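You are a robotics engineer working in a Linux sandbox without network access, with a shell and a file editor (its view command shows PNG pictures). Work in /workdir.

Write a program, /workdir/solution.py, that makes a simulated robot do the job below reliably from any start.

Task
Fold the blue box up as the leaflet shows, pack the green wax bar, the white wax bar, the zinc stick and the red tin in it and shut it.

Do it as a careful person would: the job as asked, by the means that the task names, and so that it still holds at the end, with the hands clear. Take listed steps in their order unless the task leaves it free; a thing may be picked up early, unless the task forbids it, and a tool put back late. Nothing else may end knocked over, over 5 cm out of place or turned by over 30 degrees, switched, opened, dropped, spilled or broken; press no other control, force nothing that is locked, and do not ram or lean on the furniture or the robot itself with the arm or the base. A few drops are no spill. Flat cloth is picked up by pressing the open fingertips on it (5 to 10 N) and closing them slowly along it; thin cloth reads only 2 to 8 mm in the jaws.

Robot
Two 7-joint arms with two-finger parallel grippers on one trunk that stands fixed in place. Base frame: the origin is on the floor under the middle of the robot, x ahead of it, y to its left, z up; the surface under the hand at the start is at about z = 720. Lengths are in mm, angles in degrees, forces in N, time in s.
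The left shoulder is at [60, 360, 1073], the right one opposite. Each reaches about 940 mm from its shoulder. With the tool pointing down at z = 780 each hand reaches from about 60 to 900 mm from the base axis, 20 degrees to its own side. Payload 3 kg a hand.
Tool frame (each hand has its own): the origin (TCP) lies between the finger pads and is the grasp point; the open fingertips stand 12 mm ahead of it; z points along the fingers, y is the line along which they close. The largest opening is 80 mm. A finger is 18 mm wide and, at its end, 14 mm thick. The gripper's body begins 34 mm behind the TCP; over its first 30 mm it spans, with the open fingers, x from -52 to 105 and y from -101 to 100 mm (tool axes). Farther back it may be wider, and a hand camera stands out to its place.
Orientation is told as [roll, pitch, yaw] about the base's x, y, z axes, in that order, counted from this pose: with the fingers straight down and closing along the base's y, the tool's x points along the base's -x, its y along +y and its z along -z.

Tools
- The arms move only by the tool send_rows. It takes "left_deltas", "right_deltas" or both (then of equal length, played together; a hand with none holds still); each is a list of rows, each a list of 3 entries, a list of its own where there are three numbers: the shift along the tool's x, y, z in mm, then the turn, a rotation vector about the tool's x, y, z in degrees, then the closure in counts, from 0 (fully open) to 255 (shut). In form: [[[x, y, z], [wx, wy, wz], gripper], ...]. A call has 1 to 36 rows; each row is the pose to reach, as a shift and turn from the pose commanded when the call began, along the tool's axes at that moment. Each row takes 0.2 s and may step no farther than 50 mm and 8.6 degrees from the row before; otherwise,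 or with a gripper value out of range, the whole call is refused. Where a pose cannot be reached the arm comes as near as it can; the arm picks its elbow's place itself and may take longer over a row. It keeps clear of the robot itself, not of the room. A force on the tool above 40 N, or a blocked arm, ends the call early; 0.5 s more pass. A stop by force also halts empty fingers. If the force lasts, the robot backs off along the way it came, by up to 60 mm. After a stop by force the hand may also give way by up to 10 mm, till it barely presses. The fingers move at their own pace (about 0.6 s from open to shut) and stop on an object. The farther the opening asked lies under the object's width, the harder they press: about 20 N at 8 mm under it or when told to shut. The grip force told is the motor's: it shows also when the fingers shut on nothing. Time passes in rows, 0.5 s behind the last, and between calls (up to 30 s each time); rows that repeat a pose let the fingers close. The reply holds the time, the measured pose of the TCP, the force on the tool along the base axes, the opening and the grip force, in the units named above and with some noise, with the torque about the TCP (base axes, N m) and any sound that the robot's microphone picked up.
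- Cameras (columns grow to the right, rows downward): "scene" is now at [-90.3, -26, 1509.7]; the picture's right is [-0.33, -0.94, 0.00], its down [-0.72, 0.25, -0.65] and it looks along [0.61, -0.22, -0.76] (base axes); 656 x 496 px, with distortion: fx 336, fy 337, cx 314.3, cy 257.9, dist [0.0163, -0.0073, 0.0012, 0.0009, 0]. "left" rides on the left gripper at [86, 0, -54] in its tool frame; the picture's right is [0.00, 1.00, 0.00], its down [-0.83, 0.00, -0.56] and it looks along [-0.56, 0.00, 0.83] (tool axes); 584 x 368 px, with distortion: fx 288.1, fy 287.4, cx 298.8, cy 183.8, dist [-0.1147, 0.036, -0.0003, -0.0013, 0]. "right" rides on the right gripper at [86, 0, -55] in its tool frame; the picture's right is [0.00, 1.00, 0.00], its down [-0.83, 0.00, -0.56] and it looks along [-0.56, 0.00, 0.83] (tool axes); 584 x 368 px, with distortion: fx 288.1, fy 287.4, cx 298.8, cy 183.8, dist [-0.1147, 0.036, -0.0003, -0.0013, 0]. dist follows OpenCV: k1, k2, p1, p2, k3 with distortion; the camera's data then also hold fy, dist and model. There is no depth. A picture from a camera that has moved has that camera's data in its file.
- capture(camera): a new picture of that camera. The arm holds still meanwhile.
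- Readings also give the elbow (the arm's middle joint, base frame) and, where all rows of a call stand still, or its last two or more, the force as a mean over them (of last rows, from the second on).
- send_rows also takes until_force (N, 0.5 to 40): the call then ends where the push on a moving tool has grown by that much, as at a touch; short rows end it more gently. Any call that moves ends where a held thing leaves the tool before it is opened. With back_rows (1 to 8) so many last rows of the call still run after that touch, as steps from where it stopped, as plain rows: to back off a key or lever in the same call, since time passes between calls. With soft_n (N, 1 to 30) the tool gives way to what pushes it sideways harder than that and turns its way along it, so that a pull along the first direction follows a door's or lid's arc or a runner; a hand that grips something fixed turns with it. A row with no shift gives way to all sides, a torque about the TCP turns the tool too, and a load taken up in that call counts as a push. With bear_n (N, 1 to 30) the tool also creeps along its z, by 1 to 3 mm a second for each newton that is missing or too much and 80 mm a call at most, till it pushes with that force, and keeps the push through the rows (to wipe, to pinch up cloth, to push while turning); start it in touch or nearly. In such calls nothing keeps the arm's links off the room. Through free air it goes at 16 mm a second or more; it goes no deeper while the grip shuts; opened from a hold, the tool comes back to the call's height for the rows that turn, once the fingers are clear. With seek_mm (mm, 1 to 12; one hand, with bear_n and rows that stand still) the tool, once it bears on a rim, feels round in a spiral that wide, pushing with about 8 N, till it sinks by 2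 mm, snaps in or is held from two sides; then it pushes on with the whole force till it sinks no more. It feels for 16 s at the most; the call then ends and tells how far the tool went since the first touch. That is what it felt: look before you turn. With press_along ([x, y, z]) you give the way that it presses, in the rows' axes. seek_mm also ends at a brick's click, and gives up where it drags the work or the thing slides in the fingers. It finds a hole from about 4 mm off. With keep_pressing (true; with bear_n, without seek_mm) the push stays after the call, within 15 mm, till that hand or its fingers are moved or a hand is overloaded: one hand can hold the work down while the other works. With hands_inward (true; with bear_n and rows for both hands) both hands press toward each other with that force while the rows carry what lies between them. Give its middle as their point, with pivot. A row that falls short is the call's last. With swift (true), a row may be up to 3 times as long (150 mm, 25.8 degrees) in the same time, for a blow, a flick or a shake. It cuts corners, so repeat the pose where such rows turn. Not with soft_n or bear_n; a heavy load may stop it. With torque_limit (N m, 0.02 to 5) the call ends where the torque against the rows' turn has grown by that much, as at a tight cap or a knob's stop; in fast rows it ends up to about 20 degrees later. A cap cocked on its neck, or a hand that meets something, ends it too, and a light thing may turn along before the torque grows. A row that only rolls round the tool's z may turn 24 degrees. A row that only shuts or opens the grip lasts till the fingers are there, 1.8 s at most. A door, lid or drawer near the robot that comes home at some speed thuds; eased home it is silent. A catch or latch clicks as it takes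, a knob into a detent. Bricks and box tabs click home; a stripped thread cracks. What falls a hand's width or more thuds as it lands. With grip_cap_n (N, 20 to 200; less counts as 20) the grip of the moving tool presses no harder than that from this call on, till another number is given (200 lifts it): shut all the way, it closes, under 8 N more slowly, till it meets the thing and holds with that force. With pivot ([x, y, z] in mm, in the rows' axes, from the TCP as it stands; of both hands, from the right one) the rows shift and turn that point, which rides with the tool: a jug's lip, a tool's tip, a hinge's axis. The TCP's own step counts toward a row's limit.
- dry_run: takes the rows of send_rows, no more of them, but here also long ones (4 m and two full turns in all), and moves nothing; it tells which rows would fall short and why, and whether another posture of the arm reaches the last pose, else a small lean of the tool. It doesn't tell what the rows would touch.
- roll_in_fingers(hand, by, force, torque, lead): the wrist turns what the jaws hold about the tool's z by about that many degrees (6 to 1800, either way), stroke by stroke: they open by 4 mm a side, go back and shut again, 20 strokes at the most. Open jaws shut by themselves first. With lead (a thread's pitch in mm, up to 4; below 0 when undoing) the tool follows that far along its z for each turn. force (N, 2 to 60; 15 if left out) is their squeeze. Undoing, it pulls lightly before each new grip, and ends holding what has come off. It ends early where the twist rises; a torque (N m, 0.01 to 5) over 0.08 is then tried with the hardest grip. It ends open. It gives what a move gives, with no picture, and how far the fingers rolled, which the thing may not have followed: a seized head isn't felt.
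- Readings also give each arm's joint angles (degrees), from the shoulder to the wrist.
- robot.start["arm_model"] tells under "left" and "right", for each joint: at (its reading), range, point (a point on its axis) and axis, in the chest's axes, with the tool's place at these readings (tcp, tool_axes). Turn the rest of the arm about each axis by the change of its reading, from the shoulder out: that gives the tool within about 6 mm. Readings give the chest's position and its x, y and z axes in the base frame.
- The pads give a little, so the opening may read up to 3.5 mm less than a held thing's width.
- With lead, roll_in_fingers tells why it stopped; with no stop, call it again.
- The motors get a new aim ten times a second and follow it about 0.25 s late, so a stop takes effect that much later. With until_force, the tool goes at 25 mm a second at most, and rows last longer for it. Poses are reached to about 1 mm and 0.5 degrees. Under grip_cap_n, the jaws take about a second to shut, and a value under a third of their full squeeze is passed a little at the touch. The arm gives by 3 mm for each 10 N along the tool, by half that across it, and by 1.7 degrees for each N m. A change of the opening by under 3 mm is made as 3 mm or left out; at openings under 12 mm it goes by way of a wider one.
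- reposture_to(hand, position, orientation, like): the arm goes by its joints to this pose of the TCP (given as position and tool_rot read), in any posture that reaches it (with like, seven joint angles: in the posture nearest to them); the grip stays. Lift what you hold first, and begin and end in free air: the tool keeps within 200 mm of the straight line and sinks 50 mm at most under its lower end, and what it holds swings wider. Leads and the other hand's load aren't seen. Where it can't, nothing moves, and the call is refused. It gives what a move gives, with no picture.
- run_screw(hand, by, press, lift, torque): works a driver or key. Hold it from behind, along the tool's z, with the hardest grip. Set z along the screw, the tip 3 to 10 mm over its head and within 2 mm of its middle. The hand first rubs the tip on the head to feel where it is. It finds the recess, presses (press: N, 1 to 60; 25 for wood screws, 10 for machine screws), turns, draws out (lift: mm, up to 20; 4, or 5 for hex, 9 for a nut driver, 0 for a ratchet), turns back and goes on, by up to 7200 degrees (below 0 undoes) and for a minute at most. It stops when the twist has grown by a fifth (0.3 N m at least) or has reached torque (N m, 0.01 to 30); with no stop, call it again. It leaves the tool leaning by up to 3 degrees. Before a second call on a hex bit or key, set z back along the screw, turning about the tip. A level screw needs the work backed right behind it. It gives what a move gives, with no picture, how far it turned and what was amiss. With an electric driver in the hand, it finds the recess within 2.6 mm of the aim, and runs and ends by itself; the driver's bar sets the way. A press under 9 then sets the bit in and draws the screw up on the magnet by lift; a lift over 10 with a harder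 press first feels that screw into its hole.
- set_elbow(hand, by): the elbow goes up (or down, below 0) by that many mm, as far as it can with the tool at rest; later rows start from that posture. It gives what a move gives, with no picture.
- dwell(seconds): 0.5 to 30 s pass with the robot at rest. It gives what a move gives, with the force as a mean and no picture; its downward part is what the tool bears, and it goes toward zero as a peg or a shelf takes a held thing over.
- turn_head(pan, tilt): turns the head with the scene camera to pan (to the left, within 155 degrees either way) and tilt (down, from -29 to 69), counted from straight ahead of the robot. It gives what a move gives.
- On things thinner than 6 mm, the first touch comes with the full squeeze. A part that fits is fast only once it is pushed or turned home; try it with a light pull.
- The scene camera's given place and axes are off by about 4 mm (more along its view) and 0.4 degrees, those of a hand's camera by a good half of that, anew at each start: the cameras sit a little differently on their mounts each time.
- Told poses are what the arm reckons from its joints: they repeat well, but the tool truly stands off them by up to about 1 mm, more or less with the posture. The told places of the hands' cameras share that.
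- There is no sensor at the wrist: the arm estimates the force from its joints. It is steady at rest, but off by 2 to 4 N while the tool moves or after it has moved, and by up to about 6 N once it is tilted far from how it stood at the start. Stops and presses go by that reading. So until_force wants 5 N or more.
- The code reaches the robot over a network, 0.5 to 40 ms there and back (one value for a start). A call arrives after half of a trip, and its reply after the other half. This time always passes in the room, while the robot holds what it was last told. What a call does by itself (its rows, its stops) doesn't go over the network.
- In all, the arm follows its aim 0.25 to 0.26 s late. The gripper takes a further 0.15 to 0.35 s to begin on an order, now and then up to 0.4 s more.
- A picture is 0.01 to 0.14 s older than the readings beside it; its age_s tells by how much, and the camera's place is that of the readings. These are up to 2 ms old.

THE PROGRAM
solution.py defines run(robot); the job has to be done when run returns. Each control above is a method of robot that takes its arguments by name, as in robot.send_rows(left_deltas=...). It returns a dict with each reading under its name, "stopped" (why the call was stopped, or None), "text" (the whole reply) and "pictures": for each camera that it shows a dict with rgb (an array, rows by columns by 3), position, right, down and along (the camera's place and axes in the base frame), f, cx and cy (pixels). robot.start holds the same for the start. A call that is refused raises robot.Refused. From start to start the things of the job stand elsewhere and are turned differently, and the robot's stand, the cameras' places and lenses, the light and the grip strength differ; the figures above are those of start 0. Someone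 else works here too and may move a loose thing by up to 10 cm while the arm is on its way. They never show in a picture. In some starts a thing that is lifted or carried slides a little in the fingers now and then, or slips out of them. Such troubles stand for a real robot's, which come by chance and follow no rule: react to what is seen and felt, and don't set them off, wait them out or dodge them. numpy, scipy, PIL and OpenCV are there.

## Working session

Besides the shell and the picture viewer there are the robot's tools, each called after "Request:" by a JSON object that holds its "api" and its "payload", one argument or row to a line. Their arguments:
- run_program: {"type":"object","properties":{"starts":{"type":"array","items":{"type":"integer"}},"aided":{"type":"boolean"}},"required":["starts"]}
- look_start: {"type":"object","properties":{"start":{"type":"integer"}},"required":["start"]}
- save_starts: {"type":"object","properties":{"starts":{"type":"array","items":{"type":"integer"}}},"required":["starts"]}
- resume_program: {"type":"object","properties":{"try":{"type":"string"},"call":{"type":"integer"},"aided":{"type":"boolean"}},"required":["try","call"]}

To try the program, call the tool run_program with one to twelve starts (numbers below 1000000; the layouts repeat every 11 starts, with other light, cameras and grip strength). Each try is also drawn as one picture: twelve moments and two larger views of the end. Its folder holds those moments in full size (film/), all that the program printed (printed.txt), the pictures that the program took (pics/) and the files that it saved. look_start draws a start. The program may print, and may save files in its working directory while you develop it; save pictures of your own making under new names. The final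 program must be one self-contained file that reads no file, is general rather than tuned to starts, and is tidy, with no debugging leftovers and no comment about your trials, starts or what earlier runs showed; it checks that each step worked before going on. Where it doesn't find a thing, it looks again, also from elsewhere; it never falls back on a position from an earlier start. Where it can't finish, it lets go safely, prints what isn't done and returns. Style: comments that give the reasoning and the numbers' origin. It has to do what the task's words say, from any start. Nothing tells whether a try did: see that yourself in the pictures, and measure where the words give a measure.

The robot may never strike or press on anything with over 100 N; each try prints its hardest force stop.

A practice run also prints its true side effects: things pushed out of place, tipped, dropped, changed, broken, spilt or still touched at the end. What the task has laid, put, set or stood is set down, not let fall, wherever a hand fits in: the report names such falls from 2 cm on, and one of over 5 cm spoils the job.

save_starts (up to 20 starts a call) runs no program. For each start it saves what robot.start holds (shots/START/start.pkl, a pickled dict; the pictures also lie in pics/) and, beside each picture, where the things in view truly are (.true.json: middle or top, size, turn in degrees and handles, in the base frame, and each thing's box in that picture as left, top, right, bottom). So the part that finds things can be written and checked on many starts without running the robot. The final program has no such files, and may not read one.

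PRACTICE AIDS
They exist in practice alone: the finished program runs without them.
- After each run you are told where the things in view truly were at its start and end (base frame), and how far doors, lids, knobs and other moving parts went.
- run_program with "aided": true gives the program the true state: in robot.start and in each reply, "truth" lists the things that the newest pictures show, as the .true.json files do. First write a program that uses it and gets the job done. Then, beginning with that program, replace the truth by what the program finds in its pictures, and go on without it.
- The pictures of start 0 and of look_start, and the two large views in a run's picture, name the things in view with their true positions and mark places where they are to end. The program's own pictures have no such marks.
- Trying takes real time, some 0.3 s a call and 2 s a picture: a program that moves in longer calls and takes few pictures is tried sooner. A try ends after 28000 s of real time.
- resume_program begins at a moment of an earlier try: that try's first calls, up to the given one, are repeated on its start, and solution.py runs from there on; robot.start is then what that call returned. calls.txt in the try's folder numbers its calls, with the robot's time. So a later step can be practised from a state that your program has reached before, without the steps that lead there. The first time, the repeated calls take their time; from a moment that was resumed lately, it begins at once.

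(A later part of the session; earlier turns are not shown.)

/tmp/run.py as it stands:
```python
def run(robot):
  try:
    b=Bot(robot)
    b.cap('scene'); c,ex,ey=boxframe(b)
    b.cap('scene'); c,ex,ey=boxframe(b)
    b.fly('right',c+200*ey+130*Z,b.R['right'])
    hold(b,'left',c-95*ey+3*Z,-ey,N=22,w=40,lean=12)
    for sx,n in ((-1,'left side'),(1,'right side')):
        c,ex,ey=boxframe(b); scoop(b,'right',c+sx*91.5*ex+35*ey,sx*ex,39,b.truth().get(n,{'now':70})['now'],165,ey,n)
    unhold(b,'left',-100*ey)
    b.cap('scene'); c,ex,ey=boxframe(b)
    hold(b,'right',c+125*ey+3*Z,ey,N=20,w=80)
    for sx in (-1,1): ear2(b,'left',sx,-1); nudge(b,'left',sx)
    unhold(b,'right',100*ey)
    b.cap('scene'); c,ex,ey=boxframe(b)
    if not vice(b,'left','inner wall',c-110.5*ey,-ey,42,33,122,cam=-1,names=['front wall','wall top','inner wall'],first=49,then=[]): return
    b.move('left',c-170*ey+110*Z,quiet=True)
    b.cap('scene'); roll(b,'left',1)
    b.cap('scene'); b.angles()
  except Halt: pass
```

```bash
cd /workdir && cat dev/mk.sh && cat dev/base.py && cat dev/prim.py
```

```text
#!/bin/bash
cd /workdir; cat dev/base.py dev/prim.py dev/two.py dev/roll.py dev/lid.py /tmp/run.py > solution.py; python3 -m py_compile solution.py
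import numpy as np, cv2, json, pickle
from scipy.spatial.transform import Rotation as Rot, Slerp
_log=open('log.txt','w',buffering=1)
def log(*a): print(*a,file=_log)
R0 = np.diag([-1.0, 1.0, -1.0])
def rpy2R(rpy): return Rot.from_euler('xyz', rpy, degrees=True).as_matrix() @ R0
def R2rpy(R): return Rot.from_matrix(R @ R0).as_euler('xyz', degrees=True)
def unit(v):
    v=np.asarray(v,float); return v/np.linalg.norm(v)
def rot(axis,deg): return Rot.from_rotvec(unit(axis)*np.radians(deg)).as_matrix()
def frame(z,x=None,y=None):
    z=unit(z)
    if x is not None:
        y=unit(np.cross(z,x)); x=np.cross(y,z)
    else:
        x=unit(np.cross(y,z)); y=np.cross(z,x)
    return np.stack([x,y,z],1)
def cnt(w): return int(round(np.clip(255*(1-w/80),0,255)))
H=('left','right')
class Halt(Exception): pass
SH={'left':np.array([60,360.]),'right':np.array([60,-360.])}
class Bot:
    def __init__(s, robot):
        s.r=robot; s.last=robot.start; s.p={}; s.R={}; s.g={}
        for h in H:
            s.sync(h); w=s.last[h+'_gripper_width']; s.g[h]=255 if w<1.5 else cnt(w)
    def sync(s,h):
        s.p[h]=np.array(s.last[h+'_position'],float); s.R[h]=rpy2R(s.last[h+'_tool_rot'])
    def path(s,h,way,step=40,astep=8,hold=0,quiet=False,**kw):
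        """way: list of (p,R,g)"""
        P=[];p0,R_0,g0=s.p[h],s.R[h],s.g[h]
        for w in way:
            p=np.asarray(w[0],float); R=w[1] if len(w)>1 and w[1] is not None else R_0; g=w[2] if len(w)>2 and w[2] is not None else g0
            rv=Rot.from_matrix(R_0.T@R).as_rotvec()
            n=int(max(1,np.ceil(np.linalg.norm(p-p0)/step),np.ceil(np.degrees(np.linalg.norm(rv))/astep)))
            for i in range(1,n+1): P.append((p0+(p-p0)*i/n,R_0@Rot.from_rotvec(rv*i/n).as_matrix(),g))
            p0,R_0,g0=p,R,g
        P+=[P[-1]]*hold
        while P:
            Q,P=P[:36],P[36:]
            rows=[[(s.R[h].T@(p-s.p[h])).tolist(),Rot.from_matrix(s.R[h].T@R).as_rotvec(degrees=True).tolist(),g] for p,R,g in Q]
            rep=s.last=s.r.send_rows(**{h+'_deltas':rows},**kw)
            s.p[h],s.R[h],s.g[h]=Q[-1]
            err=np.array(rep[h+'_position'])-s.p[h]; ea=np.degrees(Rot.from_matrix(s.R[h].T@rpy2R(rep[h+'_tool_rot'])).magnitude())
            if not quiet: log('t%.1f'%rep['time'],h,np.round(s.p[h],1),'err',np.round(err,1),'%.1f'%ea,'F',rep[h+'_contact_force'],'w',rep[h+'_gripper_width'],s.extra(rep).replace('the force on the tool changed by as much as was asked; the commanded pose now lies on the row\'s line, as far along as the tool got','TOUCH').replace('(the readings are from after the stop)','')[:260])
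            if rep['stopped'] or 'bear_n' in kw: s.sync(h)
            if 'out of reach' in rep['text']: log('REACH',h,np.round(s.p[h]),s.extra(rep)[:200]); raise Halt
            if rep['stopped']: break
        return rep
    def extra(s,rep):
        skip=('time','left_','right_','chest','head','left joints','right joints','stops so far')
        return ' | '.join(l for l in rep['text'].split('\n') if not l.startswith(skip))
    def move(s,h,p,R=None,g=None,**kw): return s.path(h,[(p,R,g)],**kw)
    def truth(s,rep=None):
        return {t['name'].replace('blue box ',''):t for t in (rep or s.last).get('truth',[])}
    def angles(s,rep=None,all=False):
        T=s.truth(rep); b=T.get('blue box')
        N=['left side','right side','left front ear','right front ear','front wall','wall top','inner wall','left back ear','right back ear','back wall','lid','left lid wing','right lid wing','lid flap']
        A=['S','','FE','','F','','','BE','','B','L','W','','fl']; N+=[n for n,t in T.items() if 'now' in t and n not in N]; A+=N[len(A):]
        log('   box',b and '%d %d %d y%d t%d'%(*b['centre'],b['yaw'],b['tilt']),' '.join((a and '|'+a+' ')+('%.0f'%T[n]['now'] if n in T else '?') for a,n in zip(A,N)))
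    def cap(s,c):
        rep=s.r.capture(camera=c); s.shot=rep; return rep
    def heading(s,h,p,R):
        """yaw of the tool, unwrapped into the span that the last joint covers"""
        d=p[:2]-SH[h]; mid=np.degrees(np.arctan2(d[1],d[0]))+(45 if h=='right' else -45)
        Q=R@R0; y=np.degrees(np.arctan2(Q[1,0]-Q[0,1],Q[0,0]+Q[1,1]))
        return mid+(y-mid+180)%360-180,abs((y-mid+180)%360-180)
    def fly(s,h,p,R,g=None,z=850,swing=35):
        p0=s.p[h]; top=np.array([*p[:2],max(z,p[2])])
        if p0[2]<z-1 or g not in(None,s.g[h]): s.move(h,np.array([*p0[:2],max(z,p0[2])]),None,g,quiet=True)
        d=p[:2]-SH[h]; k=1 if h=='right' else -1; az=k*np.degrees(np.arctan2(d[1],d[0]))
        q=[az-swing,25,swing,120,-swing*.6,35,az-k*s.heading(h,p,R)[0]]; t0=s.last['time']
        s.last=s.r.reposture_to(hand=h,position=top.tolist(),orientation=R2rpy(R).tolist(),like=q); s.p[h],s.R[h]=top,R
        log('fly',h,np.round(top),'%.1fs'%(s.last['time']-t0),np.round(s.last[h+'_joint angles']),np.round(s.last[h+'_position']-top,1),s.extra(s.last))
        if p[2]<top[2]-.1: s.move(h,p,quiet=True)
Z=np.array([0,0,1.])
def boxframe(b):
    bx=b.truth()['blue box']; Q=rot(Z,bx['yaw']); return np.array([*bx['centre'][:2],720.]),Q[:,0],Q[:,1]
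def meas(b,h):
    r=b.last; return np.array(r[h+'_position']),rpy2R(r[h+'_tool_rot']),r[h+'_gripper_width']
def stroke_pose(L,D,d,a,cap=22):
    """opening and tilt that put the worker pad on the panel at angle a"""
    a=np.radians(a); pv=np.array([-D-14,3.-1.5*min(1,a/.3)])
    n=np.array([np.sin(a),-np.cos(a)]); O=np.array([0,1.5])+1.5*n-pv
    E=O+L*np.array([np.cos(a),np.sin(a)])
    t=min(np.arctan2(E[1],E[0])-np.arcsin(d/np.hypot(*E)),np.radians(cap))
    if a>np.pi/2: t=min(np.radians(cap),np.arctan2(*(E-d*np.array([np.cos(a),np.sin(a)]))[::-1]))
    u=np.array([np.cos(t),np.sin(t)])
    return (E@u if a-t<np.pi/2 else O@n/(u@n))-14,np.degrees(t)
class Slip(Exception): pass
class Vice:
    """one finger presses the card at D inside the hinge, the other works"""
    def __init__(s,b,names,hinge,out,D,cam,h='right'):
        s.b,s.names,s.hinge,s.out,s.D,s.cam,s.h=b,names,hinge,out,D,cam,h
        s.off=np.zeros(3); s.F0=np.zeros(3); s.h0=hinge; s.verbose=False
    def pose(s,w,t,up=0,lag=0,az=0):
        sink=1.5*np.clip(t/8,0,1); o=rot(Z,az)@s.out
        t=np.radians(t); u=o*np.cos(t)+Z*np.sin(t); z=o*np.sin(t)-Z*np.cos(t)
        pv=s.hinge+s.out*(-s.D-14)+(3-sink)*Z
        p=pv+u*(14+w/2)-12*z+s.off+up*Z
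        t+=np.radians(lag); u=o*np.cos(t)+Z*np.sin(t); z=o*np.sin(t)-Z*np.cos(t)
        return p,frame(z,y=-u*s.cam)
    def F(s): return np.array(s.b.last[s.h+'_contact_force'])-s.F0
    def tips(s):
        p,R,w=meas(s.b,s.h); return p+R@[0,s.cam*(w/2+14),12],p+R@[0,-s.cam*w/2,12]
    def rep(s,tag):
        b=s.b; p,R,w=meas(b,s.h); f=lambda q:'(%.1f %.1f)'%((q-s.hinge)@s.out,q[2]-720)
        T=b.truth(); ax=np.cross(s.out,Z); F=s.F(); bx=T.get('blue box',{}); i,o=s.tips()
        log('%-7s t%.0f in'%(tag,b.last['time']),f(i),'out',f(o),'tilt %.1f w %.1f/%.1f gf %.0f'%(np.degrees(np.arcsin(R[:,2]@s.out)),w,80*(1-b.g[s.h]/255),b.last[s.h+'_gripper_force']),
            'F %.0f %.0f %.0f'%(F@s.out,F@ax,F[2]),[T[n]['now'] for n in s.names if n in T],'D%.1f'%s.D,bx.get('centre',[0,0])[:2],bx.get('yaw'),(b.last['stopped'] or '')[:70])
    def go(s,way,tag=None,**kw):
        s.b.path(s.h,way,quiet=True,**kw)
        if tag: s.rep(tag)
        if s.b.last['stopped']: s.rep('STOP'); raise Slip('stop')
    def null(s,N,k=1,side=0): s.off-=k*(N*Z+side*s.out-s.F())*np.array([.3,.3,.42])
    def rebase(s,D=None):
        """the hinge lies D beyond the holding finger, wherever that now is"""
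        old=s.hinge-s.out*(s.D+14); s.D=s.D if D is None else D
        shift=((s.tips()[0]-old)@s.out)*s.out
        s.hinge=old+shift+s.out*(s.D+14); s.off=s.off-shift
    def bear(s,N,w,t):
        for i in range(3):
            s.null(N); s.go([s.pose(w,t)],step=3,hold=2)
            if abs(s.F()[2]-N)<2.5 and np.linalg.norm(s.F()[:2])<3.5: break
        s.rebase()
    def seat(s,L,N,high=80):
        """come down outside the edge, nudge it with the pad, then press"""
        w=s.D+L; s.off=7*s.out; up=(w+28)*np.sin(np.radians(3))-3-1.5
        s.go([(*s.pose(w,-3,high),cnt(w)),(*s.pose(w,-3,up+5),cnt(w))],hold=3); s.F0=np.array(s.b.last[s.h+'_contact_force'])
        way=[s.pose(w,-3,up)]; s.hinge=s.hinge-2*s.out; s.off=0*Z
        way+=[s.pose(w,-3,up),s.pose(w,-1.6,-1.5)]
        s.off=-6*Z; way+=[s.pose(w,-.8)]
        s.go(way,step=2.5,astep=.7,hold=2); s.bear(N,w,-.6)
    def reseat(s,L,d,a,D,N,w,t):
        """let the panel spring back, step the holder to D and press again"""
        wo=min(80,stroke_pose(L,s.D,d,a)[0]+4); s.off=s.off*[1,1,.35]
        way=[s.pose(w,t)]*2+[(*s.pose(wo,t),cnt(wo))]*2; t0=max(-.6,stroke_pose(L,D,d,a)[1]); way+=[s.pose(wo,t0+2)]
        s.go(way,step=4,astep=2.5,hold=1); s.rebase()
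        s.off=0*Z; way=[s.pose(wo,t0,2)]
        x=stroke_pose(L,D,d,a)[0]-D; s.D=min(D,77.5-x); wo=min(80,s.D+x+3)
        way+=[(*s.pose(wo,t0,2),cnt(wo))]*3+[s.pose(wo,t0,-1)]; s.off=-6*Z; way+=[s.pose(wo,t0)]
        s.go(way,step=3,hold=2); s.bear(N,wo,t0)
    def bite(s,L,d,a,under=10):
        wc,t=stroke_pose(L,s.D,d,a); t=max(t,-.6)
        s.go([(*s.pose(wc-1,t),cnt(wc-under))]*2,step=2,hold=0,grip_cap_n=20)
        s.rebase(s.D+meas(s.b,s.h)[2]+1.2-wc)
        if s.verbose: s.rep('closed')
    def stroke(s,L,d,a0,a1,da,lead,tag,N=25):
        g=80*(1-s.b.g[s.h]/255); A=np.linspace(a0,a1,int((a1-a0)/da)+2)[1:]
        for part in np.array_split(A,int(np.ceil(len(A)/8))):
            way=[]
            for a in part:
                w,t=stroke_pose(L,s.D,d,a)
                wl=stroke_pose(L,s.D,d,min(a+3*da,a1))[0]-np.interp(a,[0,50,80],[lead,lead,0])
                if wl<g-3.2 or (a==a1 and wl<g-1): g=min(wl,g-3.2)
                way.append((*s.pose(w,t,lag=np.interp(a,[0,15,60,120],[1,2.3,2,0])),cnt(g)))
            s.go(way,tag,hold=2,grip_cap_n=20)
            s.null(np.interp(a,[50,80,120,140],[N,18,18,24]),.8,3)
        return w,t
    def leave(s,w,t,wo):
        b,h=s.b,s.h; s.off=1*Z
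        b.path(h,[s.pose(w,t),(*s.pose(w,t,4),cnt(wo))]+[s.pose(w,t,4)]*2,step=4,quiet=True)
        b.move(h,b.p[h]+70*Z,quiet=True); log('   rest',[b.truth().get(n,{}).get('now') for n in s.names])
def crease(b,name,hinge,out,L,D,cam,final,N=26,h='right',names=None,first=27,then=None):
    v=Vice(b,names or [name],hinge,out,D,cam,h); log(name,'D',D)
    w=D+L; t=0; ok=False
    try:
        v.seat(L,N+2)
        v.bite(L,0,0,10 if first<30 else 12); v.null(N,.6,3)
        w,t=v.stroke(L,0,0,first,2,0,'s1')
        if b.last[h+'_gripper_force']<2.5: raise Slip
        a1,d=first,0
        for a0,a1,d in ((7,50,3.8),(24,final,12)) if then is None else then:
            n=N-1 if a0<15 else N-5
            v.reseat(L,d,a0,D+2,n+1,w,t)
            v.bite(L,d,a0,9 if a0<15 else 6); v.null(n,.6,3)
            w,t=v.stroke(L,d,a0,a1,3 if a1>100 else 2,5,'s',n+1)
            if a1<100 and b.last[h+'_gripper_force']<2.5: raise Slip
        way=[]; g=w; ok=True
        for a in np.arange(a1,68,-6):
            w,t=stroke_pose(L,v.D,d,a)
            if w>g+3.2: g=w
            way.append((*v.pose(w,t),cnt(g)))
        if way: v.go(way,hold=3)
        if not way: v.off=v.off*[1,1,.35]; v.go([v.pose(w,t)],hold=1)
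    except Slip: pass
    v.leave(w,t,min(80,w+8))
    return ok
def ear(b,sx,sy,cam,final=160,N=16):
    c,ex,ey=boxframe(b); side='right' if sx>0 else 'left'; name=side+(' back' if sy>0 else ' front')+' ear'; log(name)
    A=-sx*ex; B=-sy*ey; O=c+sx*91.5*ex+sy*66.5*ey; P=O+68*A
    out=-A*np.cos(np.radians(24))-B*np.sin(np.radians(24)); sg=np.sign(np.cross(out,B)[2])
    v=Vice(b,[name,side+' side'],P+14*out,out,0,cam); t=7
    v.off=6*out; v.go([(*v.pose(80,t,70),0),v.pose(80,t,6)],hold=2); v.F0=np.array(b.last['right_contact_force'])
    v.off=0*Z; way=[v.pose(80,t,6),v.pose(80,t,1)]; v.off=-4*Z; v.go(way+[v.pose(80,t)],step=3,hold=2); v.bear(N,80,t); v.rep('pressed')
    def grip(w0,w1,az):
        W=np.linspace(w0,w1,int(abs(w1-w0)/7)+2)
        return [(*v.pose(W[max(i-1,0)],t,az=az),cnt(W[min(i+1,len(W)-1)])) for i in range(len(W)+1)]
    v.go(grip(80,22,0),'in',hold=2,grip_cap_n=20)
    v.go([v.pose(22,t,az=sg*a) for a in np.linspace(0,52,10)[1:]],'round',hold=1)
    v.go(grip(22,37,sg*52),'out',hold=2)
    v.go(grip(37,22,sg*52)+[v.pose(22,t,az=sg*a) for a in np.linspace(52,0,10)[1:]],hold=1)
    v.leave(22,t,22)
def drag(b,target,yaw,N=12):
    c,ex,ey=boxframe(b); h='right'; R=frame(-Z,x=-ey); y0=b.truth()['blue box']['yaw']
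    b.path(h,[(c+90*Z,R,0),(c+19*Z,R,0)],hold=1,quiet=True)
    b.move(h,c+(15-N*.4)*Z,step=3,hold=1)
    b.move(h,np.array([*target,720+15-N*.4]),rot(Z,yaw-y0)@R,step=8,astep=2,hold=2); b.angles()
    b.move(h,b.p[h]+10*Z,step=4,quiet=True); b.move(h,b.p[h]+80*Z,quiet=True); b.angles()
```

```bash
cd /workdir && cat dev/two.py && cat dev/roll.py && cat /tmp/run.py
```

```text
def other(h): return 'left' if h=='right' else 'right'
def hold(b,h,p,cam,N=24,w=0,lean=0):
    t=np.radians(lean); R=frame(-Z*np.cos(t)-cam*np.sin(t),x=cam); p=p-R@[9*(lean>0),0,12]
    b.fly(h,p+70*Z,R,cnt(w),z=815); b.move(h,p+8*Z,hold=2,quiet=True); F0=np.array(b.last[h+'_contact_force'])
    b.move(h,p-2*Z,step=3,hold=2,quiet=True); press(b,h,N,F0)
def press(b,h,N,F0,n=3):
    for i in range(n):
        e=np.array([0,0,N])-(np.array(b.last[h+'_contact_force'])-F0)
        if i and abs(e[2])<2.5 and np.linalg.norm(e[:2])<3.5: break
        b.move(h,b.p[h]-e*np.array([.3,.3,.42]),step=4,hold=2,quiet=True)
    log('hold',h,np.round(np.array(b.last[h+'_contact_force'])-F0,1)); b.angles()
def unhold(b,h,away):
    p=np.array(b.last[h+'_position']); b.move(h,p+4*Z,step=4,quiet=True); b.path(h,[(p+70*Z,),(p+110*Z+away,)],quiet=True)
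def ear2(b,h,sx,sy,final=158,lean=11,r=35,tip=10,tilt=10):
    c,ex,ey=boxframe(b); A=-sx*ex; B=-sy*ey; O=c+sx*91.5*ex+sy*66.5*ey+1.5*Z
    def at(e,gap=0):
        t=np.radians(np.interp(e,[70,130],[tilt,0])); l=np.radians(np.interp(e,[0,30,90,140],[18,10,10,17])); m=A*np.cos(l)+Z*np.sin(l)
        R=frame(A*np.sin(t)-Z*np.cos(t),x=-A)
        pts=np.array([R@[sa*9,0,12-z]+hw*B for sa in(-1,1) for hw,z in((14,0),(14,15),(21,38-tip))])+(tip+12-1.5)*Z
        e=np.radians(e); d=-np.cos(e)*B+np.sin(e)*m; n=-np.sin(e)*B-np.cos(e)*m
        w=np.exp(-(pts@n)/2); k=w@pts/w.sum()
        q=O+np.linalg.solve([d,n,Z],[r-k@d,1.5+gap-np.min(pts@n),0]); q[2]=720+tip+12; return q,R
    b.fly(h,*at(0,9),255,z=815)
    for E in (np.arange(0,46,15),np.arange(60,91,10),np.linspace(100,final,6)):
        b.path(h,[at(e) for e in E],step=8,hold=1,quiet=True)
    b.path(h,[at(e) for e in np.arange(final-15,60,-15)],step=10,hold=1,quiet=True)
    b.move(h,b.p[h]+50*Z,quiet=True); b.angles()
def best(b,h,p,y):
    return min((frame(-Z,y=k*y) for k in(1,-1)),key=lambda R:b.heading(h,p,R)[1])
def carry(b,name,to,toy=None,h='right',floor=720,tips=12,room=12):
    t=b.truth()[name]; p=np.array([*t['centre'][:2],720+tips+12]); w=t['size'][1]
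    R=best(b,h,p,rot(Z,t['yaw'])[:,1]); b.fly(h,p,R,cnt(min(80,w+24)))
    b.path(h,[(p,R,cnt(w-10))],hold=4,grip_cap_n=20,quiet=True); w=b.last[h+'_gripper_width']
    q=np.array([*to,floor+tips+12]); R=R if toy is None else best(b,h,q,toy)
    b.fly(h,q+8*Z,R); b.move(h,q,step=3,hold=1,quiet=True); b.path(h,[(q,R,cnt(w+room))],hold=3,quiet=True); b.move(h,q+80*Z,quiet=True)
    log(name,w,b.truth().get(name,{}).get('centre'))
def tow(b,sx,stations,h='right',lean=12):
    c,ex,ey=boxframe(b); y0=b.truth()['blue box']['yaw']; l=np.radians(lean); z=-Z*np.cos(l)-sx*ex*np.sin(l)
    p=c+sx*91.5*ex+1.5*Z-34*z; Rs=[frame(z,x=k*ey) for k in(1,-1)]
    at=lambda R,x,y,yaw:(np.array([x,y,720])+rot(Z,yaw-y0)@(p-c),rot(Z,yaw-y0)@R)
    R=min(Rs,key=lambda R:max(b.heading(h,*at(R,*s))[1] for s in [(*c[:2],y0)]+stations))
    b.fly(h,p-25*z,R,cnt(26)); b.move(h,p,step=10,quiet=True); b.path(h,[(p,R,255)],hold=4,grip_cap_n=20); b.angles()
    way=[]; s0=np.array([*c[:2],y0])
    for s in stations:
        way+=[at(R,*(s0+(np.array(s)-s0)*i/12)) for i in range(1,13)]; s0=np.array(s)
    b.path(h,way,step=15,astep=5,hold=2); b.angles()
    b.path(h,[(b.p[h],None,cnt(26))],hold=3,quiet=True); b.move(h,b.p[h]-60*b.R[h][:,2],quiet=True); b.angles()
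def vice(b,h,name,hinge,out,L,D,final,cam=None,**kw):
    p=hinge+110*Z
    cam=cam or min((1,-1),key=lambda k:b.heading(h,p,frame(-Z,y=-k*out))[1])
    b.fly(h,p,frame(-Z,y=-cam*out),z=830)
    return crease(b,name,hinge,out,L,D,cam,final,h=h,**kw)
def nudge(b,h,sx,y=-35):
    c,ex,ey=boxframe(b); p=c+y*ey+40*Z; R=b.R[h]
    b.path(h,[(p+sx*125*ex+40*Z,),(p+sx*125*ex,),(p+sx*101*ex,),(p+sx*125*ex,),(p+sx*125*ex+45*Z,)],step=15,quiet=True); b.angles()
def scoop(b,h,hinge,out,L,a0,a1,cam,name=None):
    """shut fingers push a lifted panel over; the other hand holds the blank"""
    hinge=hinge+1.5*Z; du=0
    def at(a,back=0):
        t=np.radians(np.interp(a,[10,30,100,130],[4,10,10,0])); y=-out*np.cos(t)+Z*np.sin(t); z=-out*np.sin(t)-Z*np.cos(t); c,s=np.cos(np.radians(a)),np.sin(np.radians(a))
        if a<=80: u,v=2-L*c+du*np.interp(a,[a0+20,a0+45],[1,0]),max(2.5,L*s-np.interp(a,[12,25,40,60,80],[6,7,8,10.5,13.5]))
        else: r=L-np.interp(a,[95,130],[14,9]); u,v=-r*c-.5*s,r*s-1.5*c
        return hinge-(u-back)*out+v*Z-14*y-12*z,frame(z,x=cam),255
    b.fly(h,*at(a0,11),z=815); b.path(h,[at(a0,11)],quiet=True); F0=np.array(b.last[h+'_contact_force'])
    F=lambda:np.array(b.last[h+'_contact_force'])-F0
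    for i in range(4 if a0<30 else 0):
        b.path(h,[at(a0)],step=6,hold=2,quiet=True); f=F()@out; log('   touch',du,f)
        if 3.5<f<11: break
        du+=(7-f)*.33
    A=np.linspace(a0,a1,int((a1-a0)/9)+2)[1:]
    for part in np.array_split(A,3):
        b.path(h,[at(a) for a in part],step=6,hold=1,quiet=True); log('   scoop',round(part[-1]),np.round([F()@out,F()[2]]),b.truth().get(name,{}).get('now'),b.last['stopped'] or '')
    b.path(h,[at(a) for a in np.arange(a1-15,60,-15)]+[at(60,8)],step=10,quiet=True); b.move(h,b.p[h]+50*Z,quiet=True); b.angles()
def cup(c,ex,ey,x,cam):
    def pose(u,v,t,w,g=None):
        t=np.radians(t); y=ey*np.cos(t)+Z*np.sin(t); z=ey*np.sin(t)-Z*np.cos(t)
        return c+x*ex+(u-69)*ey+(v+1.5)*Z-12*z+w/2*y,frame(z,x=cam),cnt(w if g is None else g)
    return pose
def roll(b,h,sx,held=False):
    c,ex,ey=boxframe(b); o=other(h)
    if not held: hold(b,o,c+45*ey+3*Z,ey,N=24,w=50,lean=16)
    c,ex,ey=boxframe(b); P=cup(c,ex,ey,0,sx*ex); du=0
    def C(u,v,t,w=0): return (u+du-(w+14)*np.cos(np.radians(t)),v-(w+14)*np.sin(np.radians(t)),t,w)
    def A(r,a,t,w=0): return C(-r*np.cos(np.radians(a)),r*np.sin(np.radians(a)),t,w)
    def go(K,**kw): b.path(h,[P(*k) for k in K],step=6,astep=4,hold=1,quiet=True,**kw); log(np.round(K[-1]),np.round((b.last[h+'_contact_force']-F0)@np.stack([ex,ey,Z],1)),b.last[h+'_gripper_width'],b.last['stopped'] or ''); b.angles()
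    b.fly(h,*P(*C(-92,2.5,4)),z=815); F0=np.array(b.last[h+'_contact_force'])
    for i in range(4):
        go([C(-81,2.5,4)]*2); f=(F0-b.last[h+'_contact_force'])@ey
        if 4<f<11: break
        du+=(7-f)*.33
    go([C(-78.5,11,8),C(-73.5,18,10)]); du=0
    go([C(-63,23,10),C(-51,24.5,10),C(-44.5,22.5,10),C(-38,18,10)])
    go([C(-46,27,25)]); go([A(54,45,25)]); go([A(55,65,25)]); go([A(56,84,26)])
    go([A(56,84,26,w) for w in(8,16,24,32,32)]+[A(57,86,37,32)])
    go([(-18,29,38,31),(-5,30,37,30)]); go([(-3,29,24,27)]*2)
    unhold(b,o,100*ey)
    for k in ((-2.5,27,10,24),(-2,24,0,21),(-2,20,0,17),(-2,17,0,14)): 
        go([k,k],grip_cap_n=40)
        if b.last[h+'_contact_force'][2]-F0[2]>27: raise Halt
    b.path(h,[P(-2,15,0,10,0)],hold=6); b.angles(); log(b.last[h+'_gripper_force'])
    b.path(h,[P(-2,15,0,10,26)],hold=3); b.angles()
    b.move(h,b.p[h]+90*Z); b.angles()
def run(robot):
  try:
    b=Bot(robot)
    b.cap('scene'); c,ex,ey=boxframe(b)
    b.cap('scene'); c,ex,ey=boxframe(b)
    b.fly('right',c+200*ey+130*Z,b.R['right'])
    hold(b,'left',c-95*ey+3*Z,-ey,N=22,w=40,lean=12)
    for sx,n in ((-1,'left side'),(1,'right side')):
        c,ex,ey=boxframe(b); scoop(b,'right',c+sx*91.5*ex+35*ey,sx*ex,39,b.truth().get(n,{'now':70})['now'],165,ey,n)
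    unhold(b,'left',-100*ey)
    b.cap('scene'); c,ex,ey=boxframe(b)
    hold(b,'right',c+125*ey+3*Z,ey,N=20,w=80)
    for sx in (-1,1): ear2(b,'left',sx,-1); nudge(b,'left',sx)
    unhold(b,'right',100*ey)
    b.cap('scene'); c,ex,ey=boxframe(b)
    if not vice(b,'left','inner wall',c-110.5*ey,-ey,42,33,122,cam=-1,names=['front wall','wall top','inner wall'],first=49,then=[]): return
    b.move('left',c-170*ey+110*Z,quiet=True)
    b.cap('scene'); roll(b,'left',1)
    b.cap('scene'); b.angles()
  except Halt: pass
```

```bash
cd /workdir && ls runs | tail -20 && cat runs/043_start7/calls.txt | tail -60
```

```text
024_start7
025_start7
026_start7
027_start7
028_start7
029_start7
030_start7
031_start7
032_start7
033_start7
034_start7
035_start7
036_start7
037_start7
038_start7
039_start7
040_start7
041_start7
042_start7
043_start7
96 186.5 s capture
97 187.3 s send_rows
98 189.4 s reposture_to
99 191.3 s send_rows
100 193.8 s reposture_to
101 194.5 s send_rows
102 195.8 s send_rows
103 197.6 s send_rows
104 198.9 s send_rows
105 200.1 s send_rows
106 201.2 s send_rows
107 205.4 s send_rows
108 207.4 s reposture_to
109 209.1 s send_rows
110 210.7 s send_rows
111 212.0 s send_rows
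112 213.2 s send_rows
113 214.3 s send_rows
114 216.3 s send_rows
115 218.2 s send_rows
116 220.0 s send_rows
117 222.1 s send_rows
118 223.1 s send_rows
119 223.8 s send_rows
120 226.4 s reposture_to
121 227.8 s send_rows
122 228.5 s send_rows
123 230.5 s send_rows
124 231.8 s send_rows
125 233.2 s send_rows
126 235.5 s send_rows
127 236.9 s send_rows
128 238.3 s send_rows
129 239.8 s send_rows
130 239.9 s capture
131 241.2 s send_rows
132 242.7 s reposture_to
133 243.5 s send_rows
134 244.8 s send_rows
135 246.6 s send_rows
136 247.9 s send_rows
137 249.1 s send_rows
138 250.4 s send_rows
139 253.5 s reposture_to
140 254.5 s send_rows
141 256.9 s send_rows
142 258.8 s send_rows
143 261.1 s send_rows
144 263.7 s send_rows
145 264.7 s send_rows
146 268.4 s send_rows
147 269.2 s send_rows
148 275.1 s reposture_to
149 276.1 s send_rows
150 278.4 s send_rows
151 280.4 s send_rows
152 282.7 s send_rows
153 285.3 s send_rows
154 286.2 s send_rows
155 287.2 s send_rows
```

```bash
cd /workdir && cat runs/043_start7/log.txt | cut -c1-200; ls runs/043_start7 runs/043_start7/film runs/043_start7/pics; ls; ls dev
```

```text
fly right [ 600. -390.  850.] 2.1s [-39.  22.  30. 139. -28.   5. -90.] [-0.2 -0.3  0.2] 
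fly left [ 525. -111.  815.] 2.5s [ 23.  40.  22. 109. -16.  25. -22.] [-0.4 -0.2  0.2] 
hold left [-1.5  0.8 20.7]
   box 549 -198 722 y-165 t0 |S 16 78 |FE 0 -8 |F -0 0 -0 |BE ? ? |B ? |L 0 |W ? 0 |fl 0
fly right [ 706. -192.  815.] 2.0s [  4.  44.  12.  93. -11.  50. -84.] [0.2 0.3 0.3] 
   touch 0 -0.09473434549075263
   touch 2.3412623340119483 3.236100474638637
   touch 3.5833491773811983 4.60040846512938
   scoop 68 [7. 4.] 58.7 
   scoop 121 [ 3. -1.] 112.6 
   scoop 165 [ 3. 16.] 139.9 
   box 547 -198 722 y-166 t0 |S 72 78 |FE -1 -8 |F -0 0 -0 |BE -1 -8 |B -0 |L ? |W ? ? |fl ?
fly right [ 434. -262.  815.] 2.6s [-12.  10.  15. 159. -50.   1. -51.] [-0.8 -0.1  0.6] 
   scoop 113 [ 2. -2.] 113.2 
   scoop 139 [ 2. -2.] 136.6 
   scoop 165 [11. 18.] 145.3 
   box 549 -198 722 y-165 t0 |S 72 83 |FE -1 -10 |F -0 0 -0 |BE ? -10 |B -0 |L ? |W ? 0 |fl ?
fly right [ 578. -318.  815.] 1.5s [-19.  24.  22. 132. -20.  27. -85.] [ 0.3  0.2 -0.1] 
hold right [-2.6 -1.1 20.4]
   box 548 -197 722 y-166 t0 |S 72 83 |FE -1 -10 |F -0 0 -0 |BE -1 ? |B -0 |L 0 |W ? ? |fl ?
fly left [636. -51. 815.] 3.1s [  22.   52.   15.   79.   -6.   58. -130.] [ 0.2 -0.2  0.7] 
   box 548 -197 722 y-166 t0 |S 68 83 |FE 79 -10 |F 0 0 -0 |BE -1 ? |B -0 |L 0 |W ? ? |fl ?
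   box 548 -197 722 y-166 t0 |S 72 83 |FE 79 -10 |F 0 0 -0 |BE -1 ? |B -0 |L 0 |W ? ? |fl ?
fly left [ 402. -110.  815.] 5.9s [ 39.  30.  15. 121. -34.  31.  96.] [-0.2  0.2  0.6] 
   box 550 -198 722 y-166 t0 |S 72 77 |FE 79 81 |F 0 0 -0 |BE -1 ? |B -0 |L 0 |W ? ? |fl ?
REACH left [ 420. -194.  805.] left hand out of reach, approached as far as the arm can: row 2 (row 2: the arm would meet the other arm; short by 12.0 mm and 0.0 degrees)
runs/043_start7:
calls.txt
film
film.png
log.txt
pics
printed.txt
solution.py

runs/043_start7/film:
00_185s.png
01_186s.png
02_187s.png
03_198s.png
04_209s.png
05_222s.png
06_236s.png
07_240s.png
08_254s.png
09_268s.png
10_283s.png
11_287s.png

runs/043_start7/pics:
126_scene.json
126_scene.png
127_scene.json
127_scene.png
165_scene.json
165_scene.png
__pycache__
dev
pics
runs
shots
solution.py
start0
base.py
cam.py
chain.py
kin.py
last.sh
lid.py
mk.sh
prim.py
roll.py
two.py
```

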